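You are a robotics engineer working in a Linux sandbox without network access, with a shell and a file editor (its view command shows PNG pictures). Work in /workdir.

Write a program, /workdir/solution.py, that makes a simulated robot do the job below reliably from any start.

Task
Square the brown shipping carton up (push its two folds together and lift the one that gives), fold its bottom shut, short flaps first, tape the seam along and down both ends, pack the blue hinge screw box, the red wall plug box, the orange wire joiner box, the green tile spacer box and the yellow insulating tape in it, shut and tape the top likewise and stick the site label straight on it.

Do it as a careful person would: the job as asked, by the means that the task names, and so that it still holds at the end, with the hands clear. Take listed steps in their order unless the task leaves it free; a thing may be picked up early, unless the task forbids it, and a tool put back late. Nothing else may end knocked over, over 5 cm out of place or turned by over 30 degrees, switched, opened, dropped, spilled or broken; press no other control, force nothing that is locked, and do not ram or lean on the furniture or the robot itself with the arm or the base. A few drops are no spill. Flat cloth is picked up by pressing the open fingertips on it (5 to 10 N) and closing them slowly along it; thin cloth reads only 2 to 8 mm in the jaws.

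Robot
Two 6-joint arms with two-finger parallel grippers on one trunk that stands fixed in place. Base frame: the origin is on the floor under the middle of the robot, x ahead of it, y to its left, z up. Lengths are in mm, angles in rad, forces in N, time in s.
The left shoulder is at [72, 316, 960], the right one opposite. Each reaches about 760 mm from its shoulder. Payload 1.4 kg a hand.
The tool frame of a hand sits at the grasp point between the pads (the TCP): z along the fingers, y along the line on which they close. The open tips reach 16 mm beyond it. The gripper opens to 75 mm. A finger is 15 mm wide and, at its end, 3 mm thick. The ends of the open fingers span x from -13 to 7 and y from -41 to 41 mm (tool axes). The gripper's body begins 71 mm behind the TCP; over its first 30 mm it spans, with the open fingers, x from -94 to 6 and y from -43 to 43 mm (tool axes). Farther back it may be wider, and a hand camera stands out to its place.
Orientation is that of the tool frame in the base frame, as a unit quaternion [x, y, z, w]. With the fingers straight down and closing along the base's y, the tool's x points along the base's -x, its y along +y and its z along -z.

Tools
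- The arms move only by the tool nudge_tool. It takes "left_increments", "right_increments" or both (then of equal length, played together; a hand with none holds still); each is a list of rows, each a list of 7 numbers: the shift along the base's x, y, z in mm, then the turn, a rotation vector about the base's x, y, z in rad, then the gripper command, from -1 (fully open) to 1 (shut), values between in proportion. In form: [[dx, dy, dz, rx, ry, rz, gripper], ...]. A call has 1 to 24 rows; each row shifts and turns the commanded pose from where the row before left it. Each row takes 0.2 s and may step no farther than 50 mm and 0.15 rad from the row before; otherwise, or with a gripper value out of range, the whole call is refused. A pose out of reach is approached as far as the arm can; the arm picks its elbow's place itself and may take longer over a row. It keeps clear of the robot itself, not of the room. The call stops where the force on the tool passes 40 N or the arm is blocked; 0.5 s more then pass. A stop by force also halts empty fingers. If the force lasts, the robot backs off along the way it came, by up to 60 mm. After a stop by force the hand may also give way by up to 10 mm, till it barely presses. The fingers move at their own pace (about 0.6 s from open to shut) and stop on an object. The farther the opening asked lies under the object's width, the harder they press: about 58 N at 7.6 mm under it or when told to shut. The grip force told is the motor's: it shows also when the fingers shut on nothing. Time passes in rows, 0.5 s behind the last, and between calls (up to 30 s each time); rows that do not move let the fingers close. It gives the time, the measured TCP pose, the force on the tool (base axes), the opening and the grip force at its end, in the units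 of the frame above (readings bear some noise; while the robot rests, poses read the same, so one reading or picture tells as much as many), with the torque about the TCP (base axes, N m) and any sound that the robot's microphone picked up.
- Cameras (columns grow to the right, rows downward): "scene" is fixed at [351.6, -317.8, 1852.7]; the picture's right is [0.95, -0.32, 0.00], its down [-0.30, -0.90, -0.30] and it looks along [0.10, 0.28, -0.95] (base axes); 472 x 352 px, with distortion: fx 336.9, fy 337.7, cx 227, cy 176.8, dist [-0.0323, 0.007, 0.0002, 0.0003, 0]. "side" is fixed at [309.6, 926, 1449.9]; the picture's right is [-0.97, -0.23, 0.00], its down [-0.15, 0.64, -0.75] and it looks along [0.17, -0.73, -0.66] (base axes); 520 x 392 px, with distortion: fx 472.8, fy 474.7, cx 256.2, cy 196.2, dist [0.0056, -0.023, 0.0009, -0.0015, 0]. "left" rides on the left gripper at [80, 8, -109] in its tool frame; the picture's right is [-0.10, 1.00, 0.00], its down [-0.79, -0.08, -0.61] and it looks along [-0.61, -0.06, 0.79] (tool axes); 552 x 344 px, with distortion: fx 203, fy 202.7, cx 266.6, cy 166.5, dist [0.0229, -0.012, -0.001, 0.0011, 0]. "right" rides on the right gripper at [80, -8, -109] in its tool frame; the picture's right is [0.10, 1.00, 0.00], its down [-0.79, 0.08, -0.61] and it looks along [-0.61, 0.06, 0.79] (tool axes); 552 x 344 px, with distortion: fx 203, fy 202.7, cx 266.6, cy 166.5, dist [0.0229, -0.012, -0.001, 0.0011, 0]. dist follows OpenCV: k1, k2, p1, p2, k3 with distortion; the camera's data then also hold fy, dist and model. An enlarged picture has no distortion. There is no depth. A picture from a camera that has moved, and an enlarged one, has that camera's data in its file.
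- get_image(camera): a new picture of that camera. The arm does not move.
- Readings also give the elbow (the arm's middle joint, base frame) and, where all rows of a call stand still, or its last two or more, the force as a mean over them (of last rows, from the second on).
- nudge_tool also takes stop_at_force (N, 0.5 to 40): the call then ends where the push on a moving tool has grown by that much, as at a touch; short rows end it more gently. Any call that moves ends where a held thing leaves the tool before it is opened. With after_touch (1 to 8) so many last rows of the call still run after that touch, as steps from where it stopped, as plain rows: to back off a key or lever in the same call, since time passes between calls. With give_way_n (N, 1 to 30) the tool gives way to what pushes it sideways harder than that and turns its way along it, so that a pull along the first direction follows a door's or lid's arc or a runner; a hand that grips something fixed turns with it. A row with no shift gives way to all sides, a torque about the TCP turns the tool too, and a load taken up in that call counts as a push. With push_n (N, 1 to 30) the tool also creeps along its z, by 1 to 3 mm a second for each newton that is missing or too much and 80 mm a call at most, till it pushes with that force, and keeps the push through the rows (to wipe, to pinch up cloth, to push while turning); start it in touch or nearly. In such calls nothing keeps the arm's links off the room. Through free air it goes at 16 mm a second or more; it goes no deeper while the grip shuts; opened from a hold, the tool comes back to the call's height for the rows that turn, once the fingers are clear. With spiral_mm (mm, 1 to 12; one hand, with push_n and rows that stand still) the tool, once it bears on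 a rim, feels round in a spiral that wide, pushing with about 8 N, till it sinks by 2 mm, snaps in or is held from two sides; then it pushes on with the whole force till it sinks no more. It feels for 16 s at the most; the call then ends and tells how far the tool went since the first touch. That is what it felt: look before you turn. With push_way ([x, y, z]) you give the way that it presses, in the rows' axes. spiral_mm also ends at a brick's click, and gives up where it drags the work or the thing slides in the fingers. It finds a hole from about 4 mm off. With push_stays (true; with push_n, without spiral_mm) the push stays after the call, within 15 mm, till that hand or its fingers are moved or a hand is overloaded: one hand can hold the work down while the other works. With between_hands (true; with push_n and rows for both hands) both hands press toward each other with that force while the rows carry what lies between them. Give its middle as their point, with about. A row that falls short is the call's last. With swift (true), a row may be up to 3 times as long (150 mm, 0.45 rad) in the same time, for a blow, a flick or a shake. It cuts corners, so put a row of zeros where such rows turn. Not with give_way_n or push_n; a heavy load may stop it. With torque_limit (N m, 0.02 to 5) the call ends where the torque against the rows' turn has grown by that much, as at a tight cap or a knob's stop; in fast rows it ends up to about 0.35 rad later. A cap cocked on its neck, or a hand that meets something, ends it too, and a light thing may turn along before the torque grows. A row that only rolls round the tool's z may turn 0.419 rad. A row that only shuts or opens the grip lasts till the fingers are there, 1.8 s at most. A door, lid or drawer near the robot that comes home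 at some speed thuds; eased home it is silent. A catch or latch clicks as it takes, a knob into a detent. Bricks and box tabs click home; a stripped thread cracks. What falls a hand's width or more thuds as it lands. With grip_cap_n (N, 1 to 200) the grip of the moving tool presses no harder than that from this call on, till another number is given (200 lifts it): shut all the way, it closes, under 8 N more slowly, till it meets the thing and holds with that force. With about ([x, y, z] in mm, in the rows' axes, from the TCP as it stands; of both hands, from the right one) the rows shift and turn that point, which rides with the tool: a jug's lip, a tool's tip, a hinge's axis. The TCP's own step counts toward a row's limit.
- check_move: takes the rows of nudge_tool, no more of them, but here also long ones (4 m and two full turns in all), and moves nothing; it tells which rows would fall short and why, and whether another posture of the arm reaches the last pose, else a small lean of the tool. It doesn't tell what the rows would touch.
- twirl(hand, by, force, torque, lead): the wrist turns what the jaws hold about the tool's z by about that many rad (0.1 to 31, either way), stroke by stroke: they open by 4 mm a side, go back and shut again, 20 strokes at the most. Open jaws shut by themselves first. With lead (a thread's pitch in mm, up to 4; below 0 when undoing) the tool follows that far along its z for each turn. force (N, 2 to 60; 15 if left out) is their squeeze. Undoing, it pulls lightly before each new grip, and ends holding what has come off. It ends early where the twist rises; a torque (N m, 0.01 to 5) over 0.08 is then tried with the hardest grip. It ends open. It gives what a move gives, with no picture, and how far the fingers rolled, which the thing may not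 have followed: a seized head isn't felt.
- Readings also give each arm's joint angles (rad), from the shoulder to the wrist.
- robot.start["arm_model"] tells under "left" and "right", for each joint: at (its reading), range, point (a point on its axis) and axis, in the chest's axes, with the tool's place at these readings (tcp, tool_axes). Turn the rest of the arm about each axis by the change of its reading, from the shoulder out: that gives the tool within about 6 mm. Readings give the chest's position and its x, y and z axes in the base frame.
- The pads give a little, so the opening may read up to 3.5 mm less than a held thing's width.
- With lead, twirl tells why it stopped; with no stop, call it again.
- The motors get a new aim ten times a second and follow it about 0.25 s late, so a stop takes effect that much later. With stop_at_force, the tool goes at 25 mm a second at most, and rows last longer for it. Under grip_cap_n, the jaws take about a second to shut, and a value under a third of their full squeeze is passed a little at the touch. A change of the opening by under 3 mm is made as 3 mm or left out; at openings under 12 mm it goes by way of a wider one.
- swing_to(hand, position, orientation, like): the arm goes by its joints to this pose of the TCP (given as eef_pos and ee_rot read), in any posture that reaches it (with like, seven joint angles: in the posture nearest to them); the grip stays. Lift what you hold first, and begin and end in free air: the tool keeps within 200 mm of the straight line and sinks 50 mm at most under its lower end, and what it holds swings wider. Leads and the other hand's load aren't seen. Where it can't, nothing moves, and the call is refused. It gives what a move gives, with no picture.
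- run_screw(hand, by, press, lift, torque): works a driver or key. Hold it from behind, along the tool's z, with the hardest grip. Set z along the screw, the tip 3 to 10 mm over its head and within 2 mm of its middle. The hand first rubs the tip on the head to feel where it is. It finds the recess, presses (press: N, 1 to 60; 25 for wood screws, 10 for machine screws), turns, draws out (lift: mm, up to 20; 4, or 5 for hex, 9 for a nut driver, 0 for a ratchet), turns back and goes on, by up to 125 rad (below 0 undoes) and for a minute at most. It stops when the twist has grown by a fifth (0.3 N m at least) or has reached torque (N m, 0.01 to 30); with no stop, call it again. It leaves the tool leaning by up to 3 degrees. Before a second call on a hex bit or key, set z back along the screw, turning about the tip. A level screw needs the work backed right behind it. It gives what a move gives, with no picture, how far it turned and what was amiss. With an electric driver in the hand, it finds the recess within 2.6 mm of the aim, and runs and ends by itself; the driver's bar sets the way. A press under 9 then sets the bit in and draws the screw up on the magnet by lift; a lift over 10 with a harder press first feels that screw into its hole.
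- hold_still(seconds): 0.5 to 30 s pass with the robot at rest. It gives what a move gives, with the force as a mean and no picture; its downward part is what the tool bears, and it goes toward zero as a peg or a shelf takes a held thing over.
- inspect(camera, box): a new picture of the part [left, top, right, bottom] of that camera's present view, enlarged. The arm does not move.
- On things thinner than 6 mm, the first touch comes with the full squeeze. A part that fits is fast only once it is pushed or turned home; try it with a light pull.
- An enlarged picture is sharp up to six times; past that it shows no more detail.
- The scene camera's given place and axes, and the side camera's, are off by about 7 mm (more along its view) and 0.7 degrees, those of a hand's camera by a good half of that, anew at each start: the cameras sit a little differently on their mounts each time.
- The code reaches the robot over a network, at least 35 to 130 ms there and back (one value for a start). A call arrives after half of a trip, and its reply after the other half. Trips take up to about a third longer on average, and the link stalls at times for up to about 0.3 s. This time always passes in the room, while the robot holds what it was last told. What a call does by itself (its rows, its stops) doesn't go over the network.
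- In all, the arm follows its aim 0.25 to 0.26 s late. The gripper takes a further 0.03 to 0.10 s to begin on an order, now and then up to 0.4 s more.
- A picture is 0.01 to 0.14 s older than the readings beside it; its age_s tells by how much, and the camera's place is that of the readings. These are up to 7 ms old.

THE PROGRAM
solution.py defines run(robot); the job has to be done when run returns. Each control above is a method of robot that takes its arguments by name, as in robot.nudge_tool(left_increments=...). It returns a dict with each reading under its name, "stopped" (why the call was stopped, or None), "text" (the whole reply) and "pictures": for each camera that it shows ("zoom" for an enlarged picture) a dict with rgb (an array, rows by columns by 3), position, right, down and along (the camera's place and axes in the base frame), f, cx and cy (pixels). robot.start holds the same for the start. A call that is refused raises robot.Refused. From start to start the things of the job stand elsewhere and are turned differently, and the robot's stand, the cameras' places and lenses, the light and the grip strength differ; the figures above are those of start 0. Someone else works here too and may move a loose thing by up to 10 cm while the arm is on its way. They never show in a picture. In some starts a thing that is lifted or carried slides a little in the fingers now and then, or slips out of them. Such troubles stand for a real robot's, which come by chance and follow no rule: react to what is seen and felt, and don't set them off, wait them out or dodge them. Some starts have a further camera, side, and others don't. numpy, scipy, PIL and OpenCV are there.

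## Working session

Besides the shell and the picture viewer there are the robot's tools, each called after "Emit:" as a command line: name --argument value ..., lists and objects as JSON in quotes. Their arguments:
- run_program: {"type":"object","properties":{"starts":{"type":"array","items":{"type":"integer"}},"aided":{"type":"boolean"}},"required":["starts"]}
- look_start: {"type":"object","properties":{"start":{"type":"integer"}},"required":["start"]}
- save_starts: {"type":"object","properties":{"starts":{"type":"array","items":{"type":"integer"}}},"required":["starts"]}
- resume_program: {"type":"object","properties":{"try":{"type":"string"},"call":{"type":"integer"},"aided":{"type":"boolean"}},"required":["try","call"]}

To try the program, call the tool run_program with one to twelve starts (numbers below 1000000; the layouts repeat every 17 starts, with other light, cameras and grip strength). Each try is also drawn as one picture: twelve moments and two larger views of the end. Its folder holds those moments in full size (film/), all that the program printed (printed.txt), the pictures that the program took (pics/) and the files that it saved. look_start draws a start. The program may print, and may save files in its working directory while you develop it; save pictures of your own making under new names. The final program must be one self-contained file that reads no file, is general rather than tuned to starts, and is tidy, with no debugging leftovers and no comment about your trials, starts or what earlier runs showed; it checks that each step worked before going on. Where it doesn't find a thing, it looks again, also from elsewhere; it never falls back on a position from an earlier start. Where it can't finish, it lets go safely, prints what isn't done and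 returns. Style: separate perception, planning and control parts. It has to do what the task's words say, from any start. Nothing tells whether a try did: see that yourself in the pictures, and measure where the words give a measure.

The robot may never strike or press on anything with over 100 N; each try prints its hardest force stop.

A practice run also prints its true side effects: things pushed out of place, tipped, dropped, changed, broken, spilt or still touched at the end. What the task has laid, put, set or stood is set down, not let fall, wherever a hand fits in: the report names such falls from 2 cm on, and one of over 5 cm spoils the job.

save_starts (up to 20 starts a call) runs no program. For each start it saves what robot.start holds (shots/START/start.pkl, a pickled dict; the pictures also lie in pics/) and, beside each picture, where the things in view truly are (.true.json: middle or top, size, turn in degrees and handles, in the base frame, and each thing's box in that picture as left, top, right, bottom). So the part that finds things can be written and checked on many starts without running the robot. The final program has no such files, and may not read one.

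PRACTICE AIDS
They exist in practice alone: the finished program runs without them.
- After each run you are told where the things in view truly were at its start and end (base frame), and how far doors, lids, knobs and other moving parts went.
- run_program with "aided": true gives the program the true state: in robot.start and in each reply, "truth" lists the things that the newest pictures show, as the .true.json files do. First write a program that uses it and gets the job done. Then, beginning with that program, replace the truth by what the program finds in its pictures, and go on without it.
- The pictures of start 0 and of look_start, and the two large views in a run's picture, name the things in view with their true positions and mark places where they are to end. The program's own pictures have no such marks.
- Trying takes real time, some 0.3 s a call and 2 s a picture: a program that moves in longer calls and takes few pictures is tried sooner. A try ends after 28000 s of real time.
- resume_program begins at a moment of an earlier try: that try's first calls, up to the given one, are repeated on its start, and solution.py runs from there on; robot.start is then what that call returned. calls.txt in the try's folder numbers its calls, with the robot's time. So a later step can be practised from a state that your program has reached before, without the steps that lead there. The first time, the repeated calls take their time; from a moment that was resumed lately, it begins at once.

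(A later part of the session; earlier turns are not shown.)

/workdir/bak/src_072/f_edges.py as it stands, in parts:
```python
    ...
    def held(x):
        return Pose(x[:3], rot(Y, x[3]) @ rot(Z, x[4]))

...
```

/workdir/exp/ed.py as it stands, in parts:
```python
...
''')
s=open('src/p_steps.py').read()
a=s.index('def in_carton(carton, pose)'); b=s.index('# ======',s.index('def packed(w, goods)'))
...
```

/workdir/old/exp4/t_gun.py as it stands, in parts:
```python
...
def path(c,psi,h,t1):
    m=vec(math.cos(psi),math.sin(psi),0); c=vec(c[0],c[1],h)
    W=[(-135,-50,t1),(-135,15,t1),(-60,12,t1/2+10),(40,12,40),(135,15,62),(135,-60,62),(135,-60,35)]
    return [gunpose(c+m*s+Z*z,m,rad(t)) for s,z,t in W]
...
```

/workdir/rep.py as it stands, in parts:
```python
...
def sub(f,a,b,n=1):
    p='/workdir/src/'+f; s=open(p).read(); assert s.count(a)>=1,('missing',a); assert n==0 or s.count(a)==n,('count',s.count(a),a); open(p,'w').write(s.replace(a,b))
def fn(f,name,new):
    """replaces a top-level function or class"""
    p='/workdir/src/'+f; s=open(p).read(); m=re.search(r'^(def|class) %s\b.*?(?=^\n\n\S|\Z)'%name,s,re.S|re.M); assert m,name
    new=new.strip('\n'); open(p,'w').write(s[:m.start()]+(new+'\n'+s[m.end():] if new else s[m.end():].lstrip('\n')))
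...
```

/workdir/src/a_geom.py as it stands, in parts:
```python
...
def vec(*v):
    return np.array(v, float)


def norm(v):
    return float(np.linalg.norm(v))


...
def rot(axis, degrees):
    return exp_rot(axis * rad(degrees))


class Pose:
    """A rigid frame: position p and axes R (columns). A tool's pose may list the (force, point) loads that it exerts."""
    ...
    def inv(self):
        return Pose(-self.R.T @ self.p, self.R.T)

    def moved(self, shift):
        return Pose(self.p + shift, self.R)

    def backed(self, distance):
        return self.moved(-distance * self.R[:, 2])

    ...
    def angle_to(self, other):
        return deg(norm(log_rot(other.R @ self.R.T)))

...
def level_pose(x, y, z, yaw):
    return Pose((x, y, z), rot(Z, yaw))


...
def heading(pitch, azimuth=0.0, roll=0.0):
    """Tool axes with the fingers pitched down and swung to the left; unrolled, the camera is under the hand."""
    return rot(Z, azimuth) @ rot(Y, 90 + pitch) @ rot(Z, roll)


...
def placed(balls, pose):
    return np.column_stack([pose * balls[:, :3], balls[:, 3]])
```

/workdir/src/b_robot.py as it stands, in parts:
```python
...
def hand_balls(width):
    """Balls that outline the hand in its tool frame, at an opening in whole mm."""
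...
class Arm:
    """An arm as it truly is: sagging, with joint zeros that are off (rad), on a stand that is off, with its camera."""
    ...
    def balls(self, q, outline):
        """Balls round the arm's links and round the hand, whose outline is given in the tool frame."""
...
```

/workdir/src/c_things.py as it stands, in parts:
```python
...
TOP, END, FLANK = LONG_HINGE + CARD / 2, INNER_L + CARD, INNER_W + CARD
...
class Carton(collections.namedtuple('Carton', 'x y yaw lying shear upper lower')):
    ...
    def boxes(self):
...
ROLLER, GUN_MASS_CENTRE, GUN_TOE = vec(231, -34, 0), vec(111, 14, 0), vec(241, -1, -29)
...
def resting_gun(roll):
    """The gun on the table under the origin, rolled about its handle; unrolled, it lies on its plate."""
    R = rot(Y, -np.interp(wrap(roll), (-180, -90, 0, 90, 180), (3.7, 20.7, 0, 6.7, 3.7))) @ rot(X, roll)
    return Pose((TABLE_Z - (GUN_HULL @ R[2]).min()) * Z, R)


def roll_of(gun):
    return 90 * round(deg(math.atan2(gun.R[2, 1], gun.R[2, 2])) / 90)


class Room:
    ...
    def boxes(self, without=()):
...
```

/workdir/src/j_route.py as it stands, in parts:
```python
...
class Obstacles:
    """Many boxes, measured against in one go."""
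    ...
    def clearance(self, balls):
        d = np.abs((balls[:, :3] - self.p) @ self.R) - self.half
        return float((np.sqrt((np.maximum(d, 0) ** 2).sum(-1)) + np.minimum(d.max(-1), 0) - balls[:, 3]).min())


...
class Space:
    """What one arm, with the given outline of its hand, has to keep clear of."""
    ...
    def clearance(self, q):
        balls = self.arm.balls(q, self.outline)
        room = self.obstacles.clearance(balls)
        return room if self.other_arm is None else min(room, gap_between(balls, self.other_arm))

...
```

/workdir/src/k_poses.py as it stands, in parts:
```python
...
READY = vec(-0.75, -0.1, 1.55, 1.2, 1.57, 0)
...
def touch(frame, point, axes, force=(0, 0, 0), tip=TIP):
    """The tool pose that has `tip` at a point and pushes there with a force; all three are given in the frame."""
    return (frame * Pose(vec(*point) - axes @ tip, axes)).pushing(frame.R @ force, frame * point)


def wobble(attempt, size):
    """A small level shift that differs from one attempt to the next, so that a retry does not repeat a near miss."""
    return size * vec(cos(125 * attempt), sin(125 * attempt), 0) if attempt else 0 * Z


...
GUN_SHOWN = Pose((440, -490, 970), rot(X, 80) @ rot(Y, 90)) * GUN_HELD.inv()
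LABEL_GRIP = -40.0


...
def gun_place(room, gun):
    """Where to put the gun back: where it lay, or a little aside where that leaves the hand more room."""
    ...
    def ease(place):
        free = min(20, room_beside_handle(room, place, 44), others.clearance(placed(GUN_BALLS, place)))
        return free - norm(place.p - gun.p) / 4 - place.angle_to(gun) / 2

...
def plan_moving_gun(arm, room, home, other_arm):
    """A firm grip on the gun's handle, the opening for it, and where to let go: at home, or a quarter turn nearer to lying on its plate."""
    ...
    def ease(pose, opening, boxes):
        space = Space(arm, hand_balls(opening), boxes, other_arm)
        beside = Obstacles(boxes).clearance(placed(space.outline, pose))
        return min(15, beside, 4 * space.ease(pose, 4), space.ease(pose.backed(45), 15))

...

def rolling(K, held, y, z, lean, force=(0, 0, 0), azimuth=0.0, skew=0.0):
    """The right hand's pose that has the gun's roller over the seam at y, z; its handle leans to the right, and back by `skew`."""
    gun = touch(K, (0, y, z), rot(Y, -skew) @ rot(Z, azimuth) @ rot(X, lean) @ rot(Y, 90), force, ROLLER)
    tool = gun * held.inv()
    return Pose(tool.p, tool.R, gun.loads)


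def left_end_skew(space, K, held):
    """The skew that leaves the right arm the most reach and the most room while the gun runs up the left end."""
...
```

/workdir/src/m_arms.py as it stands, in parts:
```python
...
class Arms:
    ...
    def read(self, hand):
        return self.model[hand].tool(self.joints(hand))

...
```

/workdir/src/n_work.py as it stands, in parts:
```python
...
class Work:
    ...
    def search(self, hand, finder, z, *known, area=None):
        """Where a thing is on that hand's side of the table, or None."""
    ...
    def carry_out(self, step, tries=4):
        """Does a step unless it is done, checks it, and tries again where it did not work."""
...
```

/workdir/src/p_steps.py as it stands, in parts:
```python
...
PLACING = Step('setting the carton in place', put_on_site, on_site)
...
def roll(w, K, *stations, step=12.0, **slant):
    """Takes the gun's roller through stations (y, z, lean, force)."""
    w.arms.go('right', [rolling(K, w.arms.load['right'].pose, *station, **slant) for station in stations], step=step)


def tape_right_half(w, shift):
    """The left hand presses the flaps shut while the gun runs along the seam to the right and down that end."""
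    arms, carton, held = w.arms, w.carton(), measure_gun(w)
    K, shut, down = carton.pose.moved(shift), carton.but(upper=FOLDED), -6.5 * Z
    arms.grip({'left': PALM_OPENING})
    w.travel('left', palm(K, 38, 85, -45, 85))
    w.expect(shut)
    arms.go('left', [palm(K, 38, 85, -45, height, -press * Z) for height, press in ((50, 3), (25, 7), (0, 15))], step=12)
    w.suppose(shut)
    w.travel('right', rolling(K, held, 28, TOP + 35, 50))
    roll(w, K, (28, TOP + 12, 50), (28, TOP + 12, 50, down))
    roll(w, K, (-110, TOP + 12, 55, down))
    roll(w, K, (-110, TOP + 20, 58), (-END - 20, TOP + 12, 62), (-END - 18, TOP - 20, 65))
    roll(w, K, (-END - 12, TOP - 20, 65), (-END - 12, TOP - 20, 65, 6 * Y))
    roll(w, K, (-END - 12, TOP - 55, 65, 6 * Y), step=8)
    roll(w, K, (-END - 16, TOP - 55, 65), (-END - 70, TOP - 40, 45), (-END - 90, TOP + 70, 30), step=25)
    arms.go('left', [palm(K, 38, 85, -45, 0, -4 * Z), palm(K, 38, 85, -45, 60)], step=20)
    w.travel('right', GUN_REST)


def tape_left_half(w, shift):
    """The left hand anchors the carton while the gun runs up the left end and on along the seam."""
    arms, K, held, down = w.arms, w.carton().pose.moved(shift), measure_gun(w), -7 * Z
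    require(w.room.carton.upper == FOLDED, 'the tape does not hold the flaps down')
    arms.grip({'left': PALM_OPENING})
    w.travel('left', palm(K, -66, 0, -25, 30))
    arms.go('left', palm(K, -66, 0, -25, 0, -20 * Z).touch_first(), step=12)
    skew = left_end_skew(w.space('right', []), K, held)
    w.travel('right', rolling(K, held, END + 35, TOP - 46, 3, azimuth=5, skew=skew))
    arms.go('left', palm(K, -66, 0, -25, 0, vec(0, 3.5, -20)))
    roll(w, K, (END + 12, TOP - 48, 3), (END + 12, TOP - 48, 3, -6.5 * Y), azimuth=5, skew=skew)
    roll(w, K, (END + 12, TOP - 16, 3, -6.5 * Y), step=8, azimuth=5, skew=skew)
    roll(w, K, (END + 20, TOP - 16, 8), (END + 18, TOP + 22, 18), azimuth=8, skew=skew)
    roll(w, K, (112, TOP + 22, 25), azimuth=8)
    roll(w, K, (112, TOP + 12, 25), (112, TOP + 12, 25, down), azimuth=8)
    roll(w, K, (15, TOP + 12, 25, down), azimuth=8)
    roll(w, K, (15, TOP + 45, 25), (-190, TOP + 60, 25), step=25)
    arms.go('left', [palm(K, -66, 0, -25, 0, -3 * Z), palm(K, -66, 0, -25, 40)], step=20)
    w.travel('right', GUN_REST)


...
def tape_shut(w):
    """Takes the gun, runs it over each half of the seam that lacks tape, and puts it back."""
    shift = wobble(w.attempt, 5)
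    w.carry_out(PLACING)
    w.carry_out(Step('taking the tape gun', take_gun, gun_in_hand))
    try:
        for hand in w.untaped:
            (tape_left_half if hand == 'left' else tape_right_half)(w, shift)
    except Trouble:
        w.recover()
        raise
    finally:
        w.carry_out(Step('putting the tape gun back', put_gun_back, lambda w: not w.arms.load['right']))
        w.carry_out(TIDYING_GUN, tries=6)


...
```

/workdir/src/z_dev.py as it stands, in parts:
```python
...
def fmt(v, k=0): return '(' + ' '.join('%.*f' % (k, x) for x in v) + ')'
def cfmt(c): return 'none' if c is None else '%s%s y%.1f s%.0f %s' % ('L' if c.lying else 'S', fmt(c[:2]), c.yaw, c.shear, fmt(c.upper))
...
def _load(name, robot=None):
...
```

```bash
cd /workdir; cat src/c_things.py; cat src/z_dev.py | head -190
```

```text
# ======================================================================================
# MODELS: the things of the job
# ======================================================================================
TABLE_Z = 740.0
TABLE = Box(Pose((600, 0, TABLE_Z - 50)), (900, 2000, 100))

CARD = 3.5                            # thickness of the carton's board
INNER_L, INNER_W = 120.0, 85.0        # from the carton's middle to the inside of its walls
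LONG_HINGE, SHORT_HINGE = 51.0, 47.0  # from the carton's middle to the flap creases
FLAP, TAPE = 86.0, 48.0               # their widths
HALF_L, HALF_W = INNER_L + CARD / 2, INNER_W + CARD / 2
TOP, END, FLANK = LONG_HINGE + CARD / 2, INNER_L + CARD, INNER_W + CARD
NEAR, FAR, LEFT, RIGHT = range(4)     # the walls and their flaps
INWARD = (X, -X, -Y, Y)
UP, FOLDED = (0, 0, 0, 0), (90, 90, 90, 90)
FLAT = -88.0                          # shear of the carton that is not yet squared up


class Carton(collections.namedtuple('Carton', 'x y yaw lying shear upper lower')):
    """The carton, resting at x, y. Its frame has x across the seam, y along it and z toward the upper flaps.

    The upper flaps are those that are worked on. Lying, the carton rests on its near wall and has them
    toward the robot. Shear is the slant of the short walls.
    """

    def but(self, **changes):
        return self._replace(**changes)

    def with_flaps(self, angles):
        return self.but(upper=tuple(angles.get(flap, angle) for flap, angle in enumerate(self.upper)))

    @property
    def depth(self):
        """From the middle down to the lower end."""
        return TOP if self.lower == FOLDED else LONG_HINGE + FLAP - 1

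    @property
    def ground(self):
        return level_pose(self.x, self.y, TABLE_Z, self.yaw)

    @property
    def pose(self):
        if self.lying:
            return self.ground * Pose((0, INNER_W * sin(self.shear), CARD + INNER_W * cos(self.shear)), rot(Y, -90))
        return self.ground.moved(self.depth * Z)

    def covers(self, point):
        """Whether a point is in the standing carton, or straight over or under it."""
        return bool(np.all(np.abs(self.ground.inv() * point)[:2] < (FLANK, END)))

    def boxes(self):
        pose, across, boxes = self.pose, rot(Z, self.shear) @ X, []
        walls = ((-INNER_W * across, -X, INNER_L, LONG_HINGE), (INNER_W * across, X, INNER_L, LONG_HINGE),
                 (INNER_L * Y, np.cross(Z, across), INNER_W, SHORT_HINGE), (-INNER_L * Y, np.cross(across, Z), INNER_W, SHORT_HINGE))
        for (middle, out, span, hinge), upper, lower in zip(walls, self.upper, self.lower):
            wall = pose * Pose(middle + out * CARD / 2, np.column_stack([out, np.cross(Z, out), Z]))
            boxes.append(Box(wall, (CARD, 2 * (span + CARD * cos(self.shear)), 2 * hinge)))
            for up, angle in ((1, upper), (-1, lower)):
                boxes.append(Box(wall * Pose(up * hinge * Z, rot(Y, -up * angle)) * Pose(up * FLAP / 2 * Z), (CARD, 2 * span - 5, FLAP)))
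        return boxes

    def tape(self):
        """Thin boxes for the tape that keeps a shut end shut."""
        parts = [((0, 0, TOP), (TAPE, 2 * END, 2))] + [((0, s * END, TOP - 30), (TAPE, 2, 60)) for s in (-1, 1)]
        shut = [up for up, flaps in ((1, self.upper), (-1, self.lower)) if flaps == FOLDED]
        return [Box(self.pose * Pose(vec(1, 1, up) * middle), size) for up in shut for middle, size in parts]


Goods = collections.namedtuple('Goods', 'name size colour round')  # a colour is (hue from, hue to, least saturation)
GOODS = (Goods('blue hinge screw box', (90, 52, 38), (105, 125, 100), False),
         Goods('red wall plug box', (95, 55, 40), (-10, 4, 100), False),
         Goods('orange wire joiner box', (75, 48, 36), (5, 16, 135), False),
         Goods('green tile spacer box', (85, 54, 34), (50, 95, 60), False),
         Goods('yellow insulating tape', (56, 56, 19), (18, 36, 135), True))

# The tape gun's frame sits in the middle of its handle: x toward the roller, z along the roll's axis.
GUN_Z, GUN_WEIGHT, GUN_RED, TAPE_BROWN = 769.0, 3.9, (-8, 7, 100), (9, 22, 135)
HANDLE, HUB, HUB_RADIUS = (130, 22, 24), vec(123, 25.5, 26), 36.0
ROLLER, GUN_MASS_CENTRE, GUN_TOE = vec(231, -34, 0), vec(111, 14, 0), vec(241, -1, -29)
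GUN_OUTLINES = (np.vstack([corners(vec(*HANDLE) - cut) for cut in ((0, 6, 6), (6, 0, 6), (6, 6, 0))] + [corners((15, 22, 0)) + (57, 0, -26)]),
                np.vstack([ring((*at[:2], z), radius) for at, radius in ((HUB, 50.5), (ROLLER, 14)) for z in (-24, 24)]))  # handle, tape
GUN_HULL = np.vstack([*GUN_OUTLINES, ring((*HUB[:2], 27), 10), GUN_TOE, (55, -11, -29), (55, 35, -29), (150, 48, -29), (236, -38, -29)])
GUN_BALLS = np.vstack([beads((-60, 0, 0), (60, 0, 0), 13, 12), beads(ROLLER - 20 * Z, ROLLER + 20 * Z, 12, 10),
                       beads((211, -26, -27), (66, 0, -27), 6, 12)] +
                      [np.column_stack([ring((*HUB[:2], z), 43)[::2], np.full(16, 14)]) for z in (-14, 14)])
GUN_HELD = Pose((23, 0, 13), rot(Y, -18))  # about how it hangs in the right hand's tool frame

# The label's frame has x along it, away from the free end that overhangs the feeder.
LABEL, LABEL_Z = (114, 76, 0.2), 815.0


def resting_gun(roll):
    """The gun on the table under the origin, rolled about its handle; unrolled, it lies on its plate."""
    R = rot(Y, -np.interp(wrap(roll), (-180, -90, 0, 90, 180), (3.7, 20.7, 0, 6.7, 3.7))) @ rot(X, roll)
    return Pose((TABLE_Z - (GUN_HULL @ R[2]).min()) * Z, R)


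def roll_of(gun):
    return 90 * round(deg(math.atan2(gun.R[2, 1], gun.R[2, 2])) / 90)


class Room:
    """Where the things were last seen; packed goods in the carton's frame. What is in a hand or not yet found is left out."""

    def __init__(self):
        self.carton = self.gun = self.feeder = self.board = None
        self.goods, self.packed = {}, {}

    def boxes(self, without=()):
        boxes = [Box(pose, goods.size) for goods, pose in self.goods.items() if goods not in without]
        if self.carton and 'carton' not in without:
            boxes += self.carton.boxes() + [Box(self.carton.pose * pose, goods.size) for goods, pose in self.packed.items()]
        if self.gun and 'gun' not in without:
            boxes += [] if 'handle' in without else [Box(self.gun, HANDLE)]
            boxes += [Box(self.gun * Pose((152, -14, 0)), (182, 66, 58)), Box(self.gun * Pose((63, 12, -27)), (22, 48, 4))]
            boxes += [Box(self.gun * level_pose(*HUB[:2], 0, yaw), (110, 44, 58)) for yaw in (0, 45, 90, 135)]
        if self.feeder and 'feeder' not in without:
            boxes.append(Box(self.feeder * Pose((28, 0, -39)), (120, 118, 75)))
        if self.board:
            boxes.append(Box(self.board * Pose(R=rot(Y, 30)) * Pose((10, 0, 150)), (20, 440, 300)))
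        return boxes


# ---- development layer (never part of the final program) ----
import glob, io, os, pickle, sys, time, traceback
np.set_printoptions(precision=0, suppress=True, linewidth=220)
_LOG = open('log.txt', 'w')
SLOW = RENUMBER = None; TRIES = 4
LAST_STEP, SNAP, SNAP_CAMS, ASSIST, FORCE = 99, None, ('side',), set(), set()
def log(*a):
    print(*a, file=_LOG); _LOG.flush()
def fmt(v, k=0): return '(' + ' '.join('%.*f' % (k, x) for x in v) + ')'
def cfmt(c): return 'none' if c is None else '%s%s y%.1f s%.0f %s' % ('L' if c.lying else 'S', fmt(c[:2]), c.yaw, c.shear, fmt(c.upper))
def where():
    fr = sys._getframe(2)
    while fr.f_back and (fr.f_code.co_name in ('go', 'go_on', 'shift', 'settle', 'travel', 'roll', 'stand_back', 'dab', 'move', 'play', 'grip', 'picture', 'chart', 'look', 'see', 'call', '_roll', 'within_reach', '<listcomp>', '<dictcomp>') or fr.f_code.co_name.startswith('_')):
        last = fr.f_code.co_name; fr = fr.f_back
    return '%s:%d' % (fr.f_code.co_name, fr.f_lineno - fr.f_code.co_firstlineno)
def true_carton(T, top):
    f = T.get('carton')
    if not f: return None
    walls = sorted((t for k, t in T.items() if k.endswith(' wall')), key=lambda t: -t['n'])
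    now = 2 if not walls else walls[0]['now'] if 'back' not in walls[0]['name'] else 180 - walls[0]['now']
    shear, yaw, lying = (90 - now if top else now - 90), wrap(f['yaw'] + 90, 180), f['tilt'] < 45 or f['tilt'] > 135
    if lying: d = vec(0, -2 * INNER_W * sin(shear) if top else 0, 0)
    else: d = vec(INNER_W * cos(shear) + CARD / 2, INNER_W * sin(shear), 0) * (-1 if top else 1)
    p = f['centre'] + rot(Z, yaw) @ d
    names = ('back', 'front', 'left', 'right') if top else ('front', 'back', 'left', 'right')
    upper = tuple(T.get('carton %s %s flap' % (n, 'top' if top else 'bottom'), {}).get('now', 0) for n in names)
    return Carton(p[0], p[1], yaw, lying, FLAT if shear < -85 else shear, upper, FOLDED if top else UP)

class Spy:
    def __init__(self, robot):
        self._r = robot; self.start = robot.start; self.Refused = robot.Refused
        self.n = self.moved_at = 0; self.truth = {}; self.w = None; self.shown = ''; self.hist = []; self.busy = False
        self._take(robot.start)
    def _take(self, r):
        for t in r.get('truth', []): self.truth[t['name'].replace('brown shipping ', '')] = dict(t, n=self.n)
    def top(self):
        T = self.truth
        return bool(self.w and self.w.room.carton and self.w.room.carton.lower == FOLDED)
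    def carton(self, top=None): return true_carton(self.truth, self.top() if top is None else top)
    def __getattr__(self, name):
        f = getattr(self._r, name)
        def call(**kw):
            r = f(**kw); self.n += 1; self._take(r); at = where()
            if name == 'check_move':
                if 'fall short' in r['text']: log('#%d %s w0.0 CHECK %s' % (self.n, at, r['text'][:150].replace('\n', ' ')))
                return r
            self.hist.append((self.n, name, at, kw, {k: v for k, v in r.items() if k != 'pictures'}))
            if name in ('nudge_tool', 'hold_still'):
                self.moved_at = self.n; A = self.w.arms; s = ''
                extra = [l for l in r['text'].split('\n') if not l.startswith(('left_', 'right_', 'chest', 'time_s')) and 'joints allow' not in l and 'stops so far' not in l]
                for h in HANDS:
                    if h + '_increments' in kw:
                        P = A.model[h].tool(np.delete(np.array(r[h + '_joint angles'], float), 2))
                        s += ' %s%s e%s F%s w%.1f' % (h[0].upper(), fmt(P * TIP), fmt(P * TIP - A.goal[h] * TIP), fmt(r[h + '_wrist_force']), r[h + '_grip_width'])
                c = self.carton(); t = self.truth.get('carton')
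                c = c and cfmt(c) + (' tilt%d' % t['tilt'] if t['tilt'] not in (0, 90, 180) else '')
                log('#%d %s%s%s' % (self.n, at, s, ' | ' + c if c and c != self.shown else ''), *extra); self.shown = c
            return r
        return call
    def snap(self, name, cam='side', at=None, size=520):
        if cam not in self.start['pictures'] and cam not in self.cams: cam = 'scene'
        if cam in HANDS: p = self.get_image(camera=cam)['pictures'][cam]; v = View(p, self.w.eyes.place(cam))
        else:
            at = vec(*self.w.room.carton[:2], 850) if at is None else at
            p = self.inspect(camera=cam, box=View(self.cams[cam]).window(corners((size * .6,) * 3) + at))['pictures']['zoom']
            v = View(p, self.w.eyes.scene if cam == 'scene' else None)
        cv2.imwrite('s%04d_%s_%s.png' % (self.n, name.replace(':', '-'), cam), p['rgb'][..., ::-1])
        return v

def _dump(obj, name):
    class P(pickle.Pickler):
        def persistent_id(self, o):
            if o is SPY: return 'robot'
            if isinstance(o, type) and globals().get(o.__name__) is o: return o.__name__
    import copyreg
    def enc(o):
        if o is SPY: return ('@robot',)
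        if isinstance(o, tuple) and hasattr(o, '_fields'): return ('@nt', type(o).__name__, [enc(x) for x in o])
        if isinstance(o, tuple): return ('@t', [enc(x) for x in o])
        if isinstance(o, list): return [enc(x) for x in o]
        if isinstance(o, dict): return ('@d', [(enc(k), enc(v)) for k, v in o.items()])
        if globals().get(type(o).__name__) is type(o):
            if id(o) in memo: return ('@ref', id(o))
            memo[id(o)] = o
            return ('@o', type(o).__name__, id(o), {k: enc(v) for k, v in o.__dict__.items()})
        return o
    memo = {}
    pickle.dump(enc(obj), open(name, 'wb'))
def _load(name, robot=None):
    memo = {}
    def dec(o):
        if isinstance(o, list): return [dec(x) for x in o]
        if not isinstance(o, tuple): return o
        if o[0] == '@robot': return robot
        if o[0] == '@nt': return globals()[o[1]](*dec(o[2]))
        if o[0] == '@t': return tuple(dec(o[1]))
        if o[0] == '@d': return {dec(k): dec(v) for k, v in o[1]}
        if o[0] == '@ref': return memo[o[1]]
        x = memo[o[2]] = object.__new__(globals()[o[1]]); x.__dict__.update({k: dec(v) for k, v in o[3].items()}); return x
    return dec(pickle.load(open(name, 'rb')))
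def _key(r): return '%.1f_%d' % (r['time_s'], round(1000 * sum(abs(x) for h in HANDS for x in r[h + '_joint angles'])))

_picture = Eyes.picture
def _pic(self, camera, points=None):
    v = _picture(self, camera, points)
    _dump(dict(view=v, truth=SPY.truth, balls=self.hidden(), tools={h: self.body.read(h) for h in HANDS}, room=SPY.w.room, guesses=SPY.w.guesses,
               widths={h: self.body.width(h) for h in HANDS}), 'p%04d_%s_%s.pkl' % (SPY.n, where().split(':')[0], camera))
    return v
Eyes.picture = _pic
FITS = []; _fit = fit_carton
def fit_carton(*a, **k):
    r = _fit(*a, **k); FITS.append(r[1]); return r
_carton = Eyes.carton
def _see_carton(self, guesses, *a, **k):
    try: c = _carton(self, guesses, *a, **k)
    except Trouble:
        if 'carton' not in ASSIST: raise
        c = None
    t = SPY.carton(c.lower == FOLDED if c else guesses[0].lower == FOLDED)
    log('   SEEN', cfmt(c), ' TRUE', cfmt(t), 'fits', fmt(FITS[:4], 2), len(FITS), '%.2f' % max(FITS)); FITS.clear()
    if t and min(t.upper) > 85: t = t.but(upper=FOLDED)
    if t and c and (norm(np.subtract(c[:2], t[:2])) > 8 or abs(c.yaw - t.yaw) > 2.5 or abs(c.shear - t.shear) > 4 or np.abs(np.subtract(c.upper, t.upper))[:2 if min(t.upper[:2]) > 35 else 4].max() > 10 or c.lying != t.lying):
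        log('   !! carton seen wrongly'); c = None if 'carton' in ASSIST else c
    return c or t
Eyes.carton = _see_carton
_move = Arms.move
def _moved(self, goals, **k):
    at = where(); legs = [goals]
    if SLOW and re.search(SLOW, at) and sys._getframe(2).f_code.co_name != 'travel':
        G = {h: g if isinstance(g, list) else [g] for h, g in goals.items()}
        legs = [{h: g[min(i, len(g) - 1)] for h, g in G.items()} for i in range(max(map(len, G.values())))]
    for leg in legs:
        try: _move(self, leg, **k)
        finally:
            if SNAP and re.search(SNAP, at):
                for cam in SNAP_CAMS: SPY.snap(at, cam)
Arms.move = _moved
_require = require
def require(c, why):
    if not c: log('   !! TROUBLE at', where(), why)
    _require(c, why)
def report_things(w):
    T = SPY.truth; s = []
    for g, p in w.room.goods.items():
        t = T.get(g.name)
        if t: s.append('%s %s %.0f' % (g.name[:3], fmt(p.p - t['centre']), wrap(p.yaw - t['yaw'], 180)))
    t = T.get('red tape gun')
    if t and w.room.gun: s.append('gun %s %.1f' % (fmt((w.room.gun * vec(90, 17, 0)) - t['centre']), wrap(w.room.gun.yaw - t['yaw'])))
    t = T.get('site label')
    if t and w.room.feeder: s.append('label %s %.1f' % (fmt(w.room.feeder.p - t['centre']), wrap(w.room.feeder.yaw - t['yaw'] - 90)))
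    log('   THINGS', ', '.join(s), '| carton', cfmt(w.room.carton), 'TRUE', cfmt(SPY.carton()), '| board', w.room.board and fmt(w.room.board.p))
def after_step(w, i):
    if i == 0: report_things(w)
def before_all(w): pass
def _traced(i, step):
    def act(w):
        _dump((i, SPY.moved_at, w, SPY.truth, SPY.cams), 'ck_%s.pkl' % _key(w.arms.reply))
        log('== %d %s (resume at %d, t=%.0f)' % (i, step.name, SPY.moved_at, w.arms.reply['time_s']))
        try: step.act(w)
        except Trouble as e: log('   !! step failed:', e); w.room.carton and SPY.snap('fail', 'side', size=700); raise
        after_step(w, i)
    return step._replace(act=act)
def run(robot):
    global SPY
    SPY = Spy(robot); first = 0; t0 = time.process_time()
    found = sorted(glob.glob('/workdir/runs/*/ck_%s.pkl' % _key(robot.start)), key=os.path.getmtime) if robot.start['time_s'] > 0.5 else []
    if found:
        first, SPY.n, w, T, SPY.cams = _load(found[0], SPY); SPY.truth = dict(T, **SPY.truth); SPY.moved_at = SPY.n; log('resumed from', found[0])
    else:
        w = Work(SPY); SPY.cams = {k: v for k, v in robot.start['pictures'].items() if k not in HANDS}
    SPY.w = w; i = first; w.room.__dict__.setdefault('packed', {}); w.__dict__.setdefault('attempt', 0); w.__dict__.setdefault('untaped', ('right', 'left'))
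    if RENUMBER and found: first = i = RENUMBER
    try:
        before_all(w)
        for i, step in enumerate(STEPS):
            if first <= i <= LAST_STEP:
                if i in FORCE or (found and i == first): FORCE.discard(i); once = [False]; step = step._replace(done=lambda w, d=step.done, once=once: once.pop() if once else d(w))
                w.carry_out(_traced(i, step), TRIES)
        w.stand_back(); _dump((min(LAST_STEP, i) + 1, SPY.moved_at, w, SPY.truth, SPY.cams), 'ck_%s.pkl' % _key(w.arms.reply))
        log('== end (resume at %d)' % SPY.moved_at); print('reached the end, cpu %.0f' % (time.process_time() - t0))
    except Trouble as e:
        log('GAVE UP', e); print('gave up at', i, STEPS[i].name, e)
    except Exception:
        log(traceback.format_exc()); print(traceback.format_exc().splitlines()[-1])
    pickle.dump(SPY.hist, open('hist.pkl', 'wb'))
```

```bash
cd /workdir; cat rep.py; grep -n "def wobble" -A6 src/*.py; grep -n "def touch" -A10 src/k_poses.py; cat exp/t15.py; cat exp/t21.py
```

```text
"""helpers for editing the sources"""
import re
def sub(f,a,b,n=1):
    p='/workdir/src/'+f; s=open(p).read(); assert s.count(a)>=1,('missing',a); assert n==0 or s.count(a)==n,('count',s.count(a),a); open(p,'w').write(s.replace(a,b))
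def fn(f,name,new):
    """replaces a top-level function or class"""
    p='/workdir/src/'+f; s=open(p).read(); m=re.search(r'^(def|class) %s\b.*?(?=^\n\n\S|\Z)'%name,s,re.S|re.M); assert m,name
    new=new.strip('\n'); open(p,'w').write(s[:m.start()]+(new+'\n'+s[m.end():] if new else s[m.end():].lstrip('\n')))
def meth(f,name,new):
    p='/workdir/src/'+f; s=open(p).read(); ms=list(re.finditer(r'^    def %s\(.*?(?=^\n    def |^\n    @|^\n\n\S|\Z)'%name,s,re.S|re.M)); assert len(ms)==1,name; m=ms[0]
    new=new.strip('\n'); open(p,'w').write(s[:m.start()]+(new+'\n'+s[m.end():] if new else s[m.end()+1:]))
src/k_poses.py:21:def wobble(attempt, size):
src/k_poses.py-22-    """A small level shift that differs from one attempt to the next, so that a retry does not repeat a near miss."""
src/k_poses.py-23-    return size * vec(cos(125 * attempt), sin(125 * attempt), 0) if attempt else 0 * Z
src/k_poses.py-24-
src/k_poses.py-25-
src/k_poses.py-26-def flap_axes(flap, angle):
src/k_poses.py-27-    """A flap's direction from its crease, and the normal of its outer face."""
16:def touch(frame, point, axes, force=(0, 0, 0), tip=TIP):
17-    """The tool pose that has `tip` at a point and pushes there with a force; all three are given in the frame."""
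18-    return (frame * Pose(vec(*point) - axes @ tip, axes)).pushing(frame.R @ force, frame * point)
19-
20-
21-def wobble(attempt, size):
22-    """A small level shift that differs from one attempt to the next, so that a retry does not repeat a near miss."""
23-    return size * vec(cos(125 * attempt), sin(125 * attempt), 0) if attempt else 0 * Z
24-
25-
26-def flap_axes(flap, angle):
exec(open('/workdir/exp/offline.py').read())
for run in sorted(glob.glob('/workdir/runs/%s*'%sys.argv[1])):
    if not os.path.exists(run+'/hist.pkl'): continue
    H=pickle.load(open(run+'/hist.pkl','rb')); T={}; o=[]; seen=set()
    for n,name,at,kw,r in H:
        fresh=set()
        for t in r.get('truth',[]): k=t['name'].replace('brown shipping ',''); T[k]=dict(t,n=n); fresh.add(k)
        if name=='nudge_tool' and re.search(sys.argv[2],at) and at not in seen and (sys.argv[3]=='top')==(T['carton']['centre'][2]<830):
            seen.add(at)
            if 'red tape gun' not in fresh: o.append(at[-2:]+' -'); continue
            g=T['red tape gun']; c=true_carton(T,sys.argv[3]=='top'); K=c.pose
            tool=Arm('right').tool(np.delete(np.array(r['right_joint angles'],float),2))
            a=unit(np.subtract(g['centre'],g['handles'][0])); y0=tool.R@GUN_HELD.R[:,1]
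            z=unit(np.cross(a,y0)); y=np.cross(z,a); th=math.atan2(17,93)
            R=np.column_stack([a*math.cos(th)-y*math.sin(th),a*math.sin(th)+y*math.cos(th),z]); G=K.inv()*Pose(g['handles'][0],R)
            o.append('%s %s'%(at[-2:],fmt(G*ROLLER-(0,0,TOP+12))))
    print(run.split('_')[-1][5:],*o,sep=' | ')
exec(open('/workdir/exp/offline.py').read())
import time
print([(r,round(min((lambda p:(p*GUN_MASS_CENTRE)[2]-(p*GUN_HULL)[:,2].min())(Pose(R=rot(Y,-s)@rot(X,r))) for s in range(-3,26)),1)) for r in range(-180,181,10)])
for run,n0 in (('076_start5',330),('076_start16',590),('075_start3',130),('076_start12',200),('076_start9',410)):
    a=[a for a in pics(run,'') if run+'/' in a['file']][-1]; t=a['truth']['red tape gun']; room=a['room']
    g0=pics(run,'sight_gun')[0]['room'].gun; roll={176:180,90:-90,0:0}[t['tilt']]
    gun=level_pose(*t['handles'][0][:2],0,t['yaw'])*resting_gun(roll)
    if 'start9' in run: gun=level_pose(0,0,0,76)*resting_gun(0); gun=gun.moved(vec(413,-301,769)-gun*vec(93,17,0))
    room.gun=g0; home=gun_place(room,g0); print(run,'home',fmt(home.p-g0.p),round(home.yaw-g0.yaw),'beside',round(room_beside_handle(room,g0,32)),round(room_beside_handle(room,home,44)))
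    A=Arm('right'); L=Arm('left').balls(READY,hand_balls(75))
    for k in range(4):
        room.gun=gun; t0=time.time()
        try: grip,op,rel=plan_moving_gun(A,room,home,L)
        except Trouble as e: print('  ',e); break
        new=rel*grip.inv()*gun
        print('   grip',fmt(gun.inv()*grip.p),fmt(grip.R[:,2],1),op,'-> tool',fmt(rel.p),fmt(rel.R[:,2],1),'gun off home',fmt(new.p-home.p),round(new.yaw-home.yaw),roll_of(new),'%.1fs'%(time.time()-t0))
        gun=level_pose(*new.p[:2],0,new.yaw)*resting_gun(roll_of(new))
        if roll_of(gun)==0 and norm(gun.p-home.p)<10 and gun.angle_to(home)<5: break
```

```bash
cd /workdir; cat > /tmp/e.py <<'EOF'
from rep import *
fn('k_poses.py','rolling','''
def rolling(K, held, y, z, lean, force=(0, 0, 0), azimuth=0.0, skew=0.0):
    """The right hand's pose that has the gun's roller over the seam at y, z; its handle leans to the right, and back by `skew`."""
    x = np.interp(y, *ROLLER_AIM)
    gun = touch(K, (x, y, z), rot(Y, -skew) @ rot(Z, azimuth) @ rot(X, lean) @ rot(Y, 90), force, ROLLER)
    tool = gun * held.inv()
    return Pose(tool.p, tool.R, gun.loads)
''')
sub('k_poses.py',"LABEL_GRIP = -40.0\n","ROLLER_AIM = ((-END - 10, -110, 110, END + 10), (9, 15, 2, 6))  # along the seam: by how much the soft wrist leaves the roller short of it\nLABEL_GRIP = -40.0\n")
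sub('p_steps.py',"""    roll(w, K, (-110, TOP + 20, 58), (-END - 20, TOP + 12, 62), (-END - 18, TOP - 20, 65))
    roll(w, K, (-END - 12, TOP - 20, 65), (-END - 12, TOP - 20, 65, 6 * Y))
""","""    roll(w, K, (-110, TOP + 20, 58), (-END - 20, TOP + 12, 62), (-END - 18, TOP - 14, 65))
    roll(w, K, (-END - 12, TOP - 14, 65), (-END - 12, TOP - 14, 65, 6 * Y))
""")
sub('p_steps.py',"""    roll(w, K, (112, TOP + 22, 25), azimuth=8)
    roll(w, K, (112, TOP + 12, 25), (112, TOP + 12, 25, down), azimuth=8)""","""    roll(w, K, (109, TOP + 22, 25), azimuth=8)
    roll(w, K, (109, TOP + 12, 25), (109, TOP + 12, 25, down), azimuth=8)""")
sub('p_steps.py',"shift = wobble(w.attempt, 5)\n    w.carry_out(PLACING)","shift = wobble(w.attempt, 7)\n    w.carry_out(PLACING)")
EOF
python3 /tmp/e.py; cat exp/offline.py; cat src/j_route.py | sed -n 1,75p
```

```text
import glob,pickle,json,sys,os
for f in sorted(glob.glob('/workdir/src/[a-y]_*.py')): exec(compile(open(f).read(),f,'exec'))
np.set_printoptions(precision=1,suppress=True,linewidth=200)
def start(s): return pickle.load(open(f'/workdir/shots/{s}/start.pkl','rb'))
def truth(s):
    T={}
    for f in glob.glob(f'/workdir/shots/{s}/pics/*.true.json'):
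        for t in json.load(open(f))['things']: T[t['name'].replace('brown shipping ','')]=t
    return T
def rundir(n): return glob.glob('/workdir/runs/%03d_*'%n)[0]
def bright(im): return (255*np.clip(im*min(2.5,230/np.percentile(im,99.5))/255,0,1)**0.8).astype(np.uint8)
def grid(ims,cols):
    ims=list(ims)
    while len(ims)%cols: ims.append(ims[0]*0)
    return np.vstack([np.hstack(ims[i:i+cols]) for i in range(0,len(ims),cols)])
def show(im,name='a'): cv2.imwrite(f'/workdir/v/{name}.png',im[...,::-1] if im.ndim==3 else im)
def snaps(n,pat=''):
    return [pickle.load(open(f,'rb')) for f in sorted(glob.glob(rundir(n)+'/s[0-9]*%s*.pkl'%pat))]
def rpose(rd,h): return Pose(rd[h+'_eef_pos'],Rotation.from_quat(rd[h+'_ee_rot']).as_matrix())
def draw_balls(im,v,B,k=1,col=(0,255,0)):
    uv=v.project(B[:,:3]); d=(v.pose.inv()*B[:,:3])[:,2]
    for (a,b),dd,r in zip(uv,d,B[:,3]):
        if dd>10: cv2.circle(im,(int((a+.5)*k),int((b+.5)*k)),max(1,int(k*r*v.K[0,0]/dd)),col,1)

def snaps2(n,s,pat=''):
    return [pickle.load(open(f,'rb')) for f in sorted(glob.glob('/workdir/runs/%03d_start%d/s[0-9]*%s*.pkl'%(n,s,pat)))]
def draw_boxes(v,boxes,hidden=None,k=2,col=(0,255,0),im=None):
    if im is None: im=cv2.resize(bright(v.rgb),None,fx=k,fy=k,interpolation=cv2.INTER_CUBIC)
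    P=box_edges(boxes,14); ok=in_sight(v.pose.p,P[:,2],boxes,hidden)
    for u in (v.project(P[ok,2])+.5)*k-.5: cv2.circle(im,(int(u[0]*8),int(u[1]*8)),8,col,-1,cv2.LINE_AA,3)
    return im
_src=open('/workdir/src/z_dev.py').read()
exec(_src[_src.index('def _load'):_src.index('def _key')]); exec(_src[_src.index('def fmt'):_src.index('def where')]); exec(_src[_src.index('def true_carton'):_src.index('class Spy')])
def pics(run,pat=''): return [dict(_load(f),file=f) for f in sorted(glob.glob('/workdir/runs/%s*/p[0-9]*.pkl'%run)) if re.search(pat,os.path.basename(f))]


# ======================================================================================
# PLANNING: clearance and free routes
# ======================================================================================
LEVER = vec(520, 520, 420, 280, 200, 90)  # mm that the hand moves, at most, for 1 rad of each joint
ROUTE_LOW, ROUTE_HIGH = vec(-1.4, -1, 0.45, -1.44, 0.3, -1.96), vec(1.4, 1.5, 2.7, 1.44, 2.84, 1.96)


class Obstacles:
    """Many boxes, measured against in one go."""

    def __init__(self, boxes):
        self.R = np.array([box.pose.R for box in boxes])
        self.p = np.array([box.pose.p for box in boxes])[:, None]
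        self.half = np.array([box.half for box in boxes])[:, None]

    def clearance(self, balls):
        d = np.abs((balls[:, :3] - self.p) @ self.R) - self.half
        return float((np.sqrt((np.maximum(d, 0) ** 2).sum(-1)) + np.minimum(d.max(-1), 0) - balls[:, 3]).min())


def gap_between(a, b):
    return float((cdist(a[:, :3], b[:, :3]) - a[:, 3:] - b[:, 3]).min())


class Space:
    """What one arm, with the given outline of its hand, has to keep clear of."""

    def __init__(self, arm, outline, boxes, other_arm=None):
        self.arm, self.outline, self.boxes, self.other_arm = arm, outline, boxes, other_arm
        self.obstacles = Obstacles(list(boxes) + TRUNK + [TABLE])

    def clearance(self, q):
        balls = self.arm.balls(q, self.outline)
        room = self.obstacles.clearance(balls)
        return room if self.other_arm is None else min(room, gap_between(balls, self.other_arm))

    def ease(self, pose, enough):
        """The clearance at a tool pose, up to `enough`, less a penalty where a joint is near its end."""
        q = self.arm.joints(pose)
        strain = max(0.0, 0.1 - joint_margin(q))
        return -100 * strain - 50 if strain > 0.1 else min(self.clearance(q), enough) - 100 * strain

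    def route(self, start, goal, wanted=25.0):
        """Joint waypoints from start to goal; near a tight end the route only has to gain room."""
        ends = [(q, self.clearance(q)) for q in (start, goal)]
        rng = np.random.default_rng(1)

        def length(a, b):
            return norm((a - b) * LEVER)

        def reach(a, b):
            """The share of the straight way from a to b that is free."""
            t, last, whole = 0.0, 0.0, max(length(a, b), 1e-6)
            while last < 1:
                q = a + t * (b - a)
                spare = self.clearance(q) - min([wanted] + [c - 2 + 0.05 * length(q, end) for end, c in ends])
                if spare < 0:
                    break
                t, last = min(1.0, t + max(8.0, 0.6 * spare) / whole), t
            return last

        def grow(tree, target):
            """Extends the tree's nearest branch toward the target; True when it gets there."""
            branch = tree[int(np.argmin(np.linalg.norm((np.array([b[-1] for b in tree]) - target) * LEVER, axis=1)))]
            share = reach(branch[-1], target)
            if share > 0:
                tree.append(branch + [branch[-1] + (share if share == 1 else 0.8 * share) * (target - branch[-1])])
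            return share == 1

        def shortened(path):
            for _ in range(60):
                i, j = sorted(rng.integers(0, len(path) - 1, 2))
                whole = rng.random() < 0.5
```

```bash
cd /workdir; grep -n "ROLLER_AIM" src/*.py; grep -n "TOP - 14\|109, TOP\|wobble(w.attempt, 7)" src/p_steps.py
```

```text
src/k_poses.py:176:ROLLER_AIM = ((-END - 10, -110, 110, END + 10), (9, 15, 2, 6))  # along the seam: by how much the soft wrist leaves the roller short of it
src/k_poses.py:261:    x = np.interp(y, *ROLLER_AIM)
392:    roll(w, K, (-110, TOP + 20, 58), (-END - 20, TOP + 12, 62), (-END - 18, TOP - 14, 65))
393:    roll(w, K, (-END - 12, TOP - 14, 65), (-END - 12, TOP - 14, 65, 6 * Y))
413:    roll(w, K, (109, TOP + 22, 25), azimuth=8)
414:    roll(w, K, (109, TOP + 12, 25), (109, TOP + 12, 25, down), azimuth=8)
436:    shift = wobble(w.attempt, 7)
```

```bash
cd /workdir; export OMP_NUM_THREADS=1; cat > exp/t21.py <<'EOF'
exec(open('/workdir/exp/offline.py').read())
import time
def P(run,pat=''): return [dict(_load(f),file=f) for f in sorted(glob.glob('/workdir/runs/%s/p[0-9]*.pkl'%run)) if re.search(pat,os.path.basename(f))]
def cases():
  for run in ('076_start5','076_start16','075_start3','076_start12','076_start9'):
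    fs=sorted(glob.glob('/workdir/runs/%s/p[0-9]*.pkl'%run)); a=_load(fs[-1]); t=a['truth']['red tape gun']; room=a['room']
    g0=_load([f for f in fs if 'sight_gun' in f][0])['room'].gun; roll=180 if t['tilt']>135 else -90 if t['tilt']>45 else 0
    gun=level_pose(*t['handles'][0][:2],0,t['yaw'])*resting_gun(roll)
    if 'start9' in run: gun=level_pose(0,0,0,76)*resting_gun(0); gun=gun.moved(vec(413,-301,769)-gun*vec(93,17,0))
    room.gun=g0; home=gun_place(room,g0); yield run,room,gun,home
if __name__=='__main__':
  for run,room,gun,home in cases():
    print(run,'gun',fmt(gun.p),round(gun.yaw),roll_of(gun),'home',fmt(home.p),round(home.yaw),'carton',cfmt(room.carton),'feeder',fmt(room.feeder.p))
    A=Arm('right'); L=Arm('left').balls(READY,hand_balls(75))
    for k in range(4):
        room.gun=gun; t0=time.time()
        try: grip,op,rel,new=plan_moving_gun(A,room,home,L)
        except Trouble as e: print('  ',e,'%.1fs'%(time.time()-t0)); break
        print('   grip',fmt(gun.inv()*grip.p),fmt(grip.R[:,2],1),op,'-> tool',fmt(rel.p),fmt(rel.R[:,2],1),'gun off home',fmt(new.p-home.p),round(new.yaw-home.yaw),roll_of(new),'%.1fs'%(time.time()-t0))
        gun=new
        if roll_of(gun)==0 and norm(gun.p-home.p)<10 and gun.angle_to(home)<5: break
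EOF
cat > /tmp/d.py <<'EOF'
__name__='x'
exec(open('/workdir/exp/t21.py').read())
A=Arm('right'); L=Arm('left').balls(READY,hand_balls(75))
for run,room,gun,home in list(cases())[:2]:
    room.gun=gun; print(run,fmt(gun.p),gun.yaw,fmt(home.p),home.yaw,cfmt(room.carton),fmt(room.feeder.p))
    B=room.boxes(without=('handle',))
    for along in (35,0,-30):
      for pitch in (90,50):
        o=[]
        for turn in (0,180):
          for tilt in (-45,0,45):
            R=rot(gun.R[:,0],tilt)@heading(pitch,gun.yaw+turn)
            grip=Pose(gun*(along*X)+4*Z,R); sp=Space(A,hand_balls(40),B,L)
            o.append('%4.0f/%4.0f/%4.0f'%(Obstacles(B).clearance(placed(sp.outline,grip)),sp.ease(grip,4),sp.ease(grip.backed(45),15)))
        print(along,pitch,*o)
EOF
python3 /tmp/d.py; sed -n '/^def hand_balls/,/^class Arm/p' src/b_robot.py; grep -n "def heading" -A5 src/a_geom.py
```

```text
076_start5 (502 -247 760) -57.0 (309 -392 769) 2.2051294673540047 S(439 -14) y-0.1 s1 (48 53 71 89) (292 -516 815)
35 90  -13/-111/-117   -3/  -3/   6  -12/ -12/   9   10/-113/-119   10/  -2/   4   10/ -63/ -68
35 50  -19/ -96/-106   -8/  -8/ -21    3/  -0/   1  -30/-131/-135  -16/ -91/-102  -19/-140/-155
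0 90  -12/-112/-117    8/   4/  15   -5/  -5/  15  -10/-114/-119   11/   4/  15   34/  -8/   5
0 50  -16/-101/-110  -14/ -14/ -18  -18/ -18/ -22  -30/-129/-134  -16/ -85/ -90  -30/-130/-146
-30 90  -21/-112/-118   -0/  -0/  15    9/  -5/  15  -25/-114/-120   -8/  -8/  -8   19/  -5/  13
-30 50  -25/-105/-114  -13/ -13/ -16  -15/ -15/ -14  -30/-128/-133  -16/ -79/ -84  -30/-120/-137
076_start16 (480 -161 760) -20.0 (460 -343 769) 2.080361745281535 S(440 -6) y-0.1 s-3 (90 90 90 90) (443 -467 815)
35 90  -13/ -99/-106  -14/ -14/  -8  -12/ -12/   9  -23/-104/-111  -13/-101/-101   10/-118/-129
35 50  -16/ -37/ -29  -16/ -23/ -19    3/  -0/  15  -30/-133/-138  -16/-126/-129  -19/-141/-135
0 90  -12/-101/-108  -19/ -19/ -14   -5/  -5/  15   -9/-105/-112  -16/ -96/ -96    1/-113/-124
0 50  -20/ -40/ -31  -25/ -28/ -26    6/  -2/  15  -30/-133/-137  -16/-123/-126  -30/-144/-137
-30 90  -34/-102/-109  -18/ -18/ -18   -3/  -5/  15   -8/ -84/-113  -25/ -90/ -90   -3/-108/-119
-30 50   -7/ -43/ -35  -34/ -37/ -33   -3/  -4/  13  -31/-132/-136  -16/-120/-123  -30/-147/-139
def hand_balls(width):
    """Balls that outline the hand in its tool frame, at an opening in whole mm."""
    parts = []
    for s in (-1, 1):
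        inner, outer = s * (width / 2 + 1.5), s * (width / 2 + 25)
        for tip, root in (((4, inner, 14), (4, inner, -68)), ((4, inner, 14), (4, outer, -60)),
                          ((-9, inner, 14), (-25, inner, -22)), ((-25, inner, -22), (-88, inner, -66)),
                          ((-9, inner, 14), (-40, outer, -62)), ((4, outer, -62), (-88, outer, -66))):
            parts.append(beads(tip, root, 1.5, 9))
        parts += [beads((-4, s * 33, -84), (-84, s * 33, -84), 12, 16)]
    parts += [beads((x, -17, -84), (x, 17, -84), 12, 17) for x in (-4, -84)]
    parts += [beads((-44, 0, -110), (-44, 0, -166), 33, 20), beads((0, 0, -135), (80, 0, -130), 8, 12),
              beads((88, -8, -124), (88, 8, -124), 20, 16)]
    return np.vstack(parts)


class Arm:
125:def heading(pitch, azimuth=0.0, roll=0.0):
126-    """Tool axes with the fingers pitched down and swung to the left; unrolled, the camera is under the hand."""
127-    return rot(Z, azimuth) @ rot(Y, 90 + pitch) @ rot(Z, roll)
128-
129-
130-def corners(size):
```

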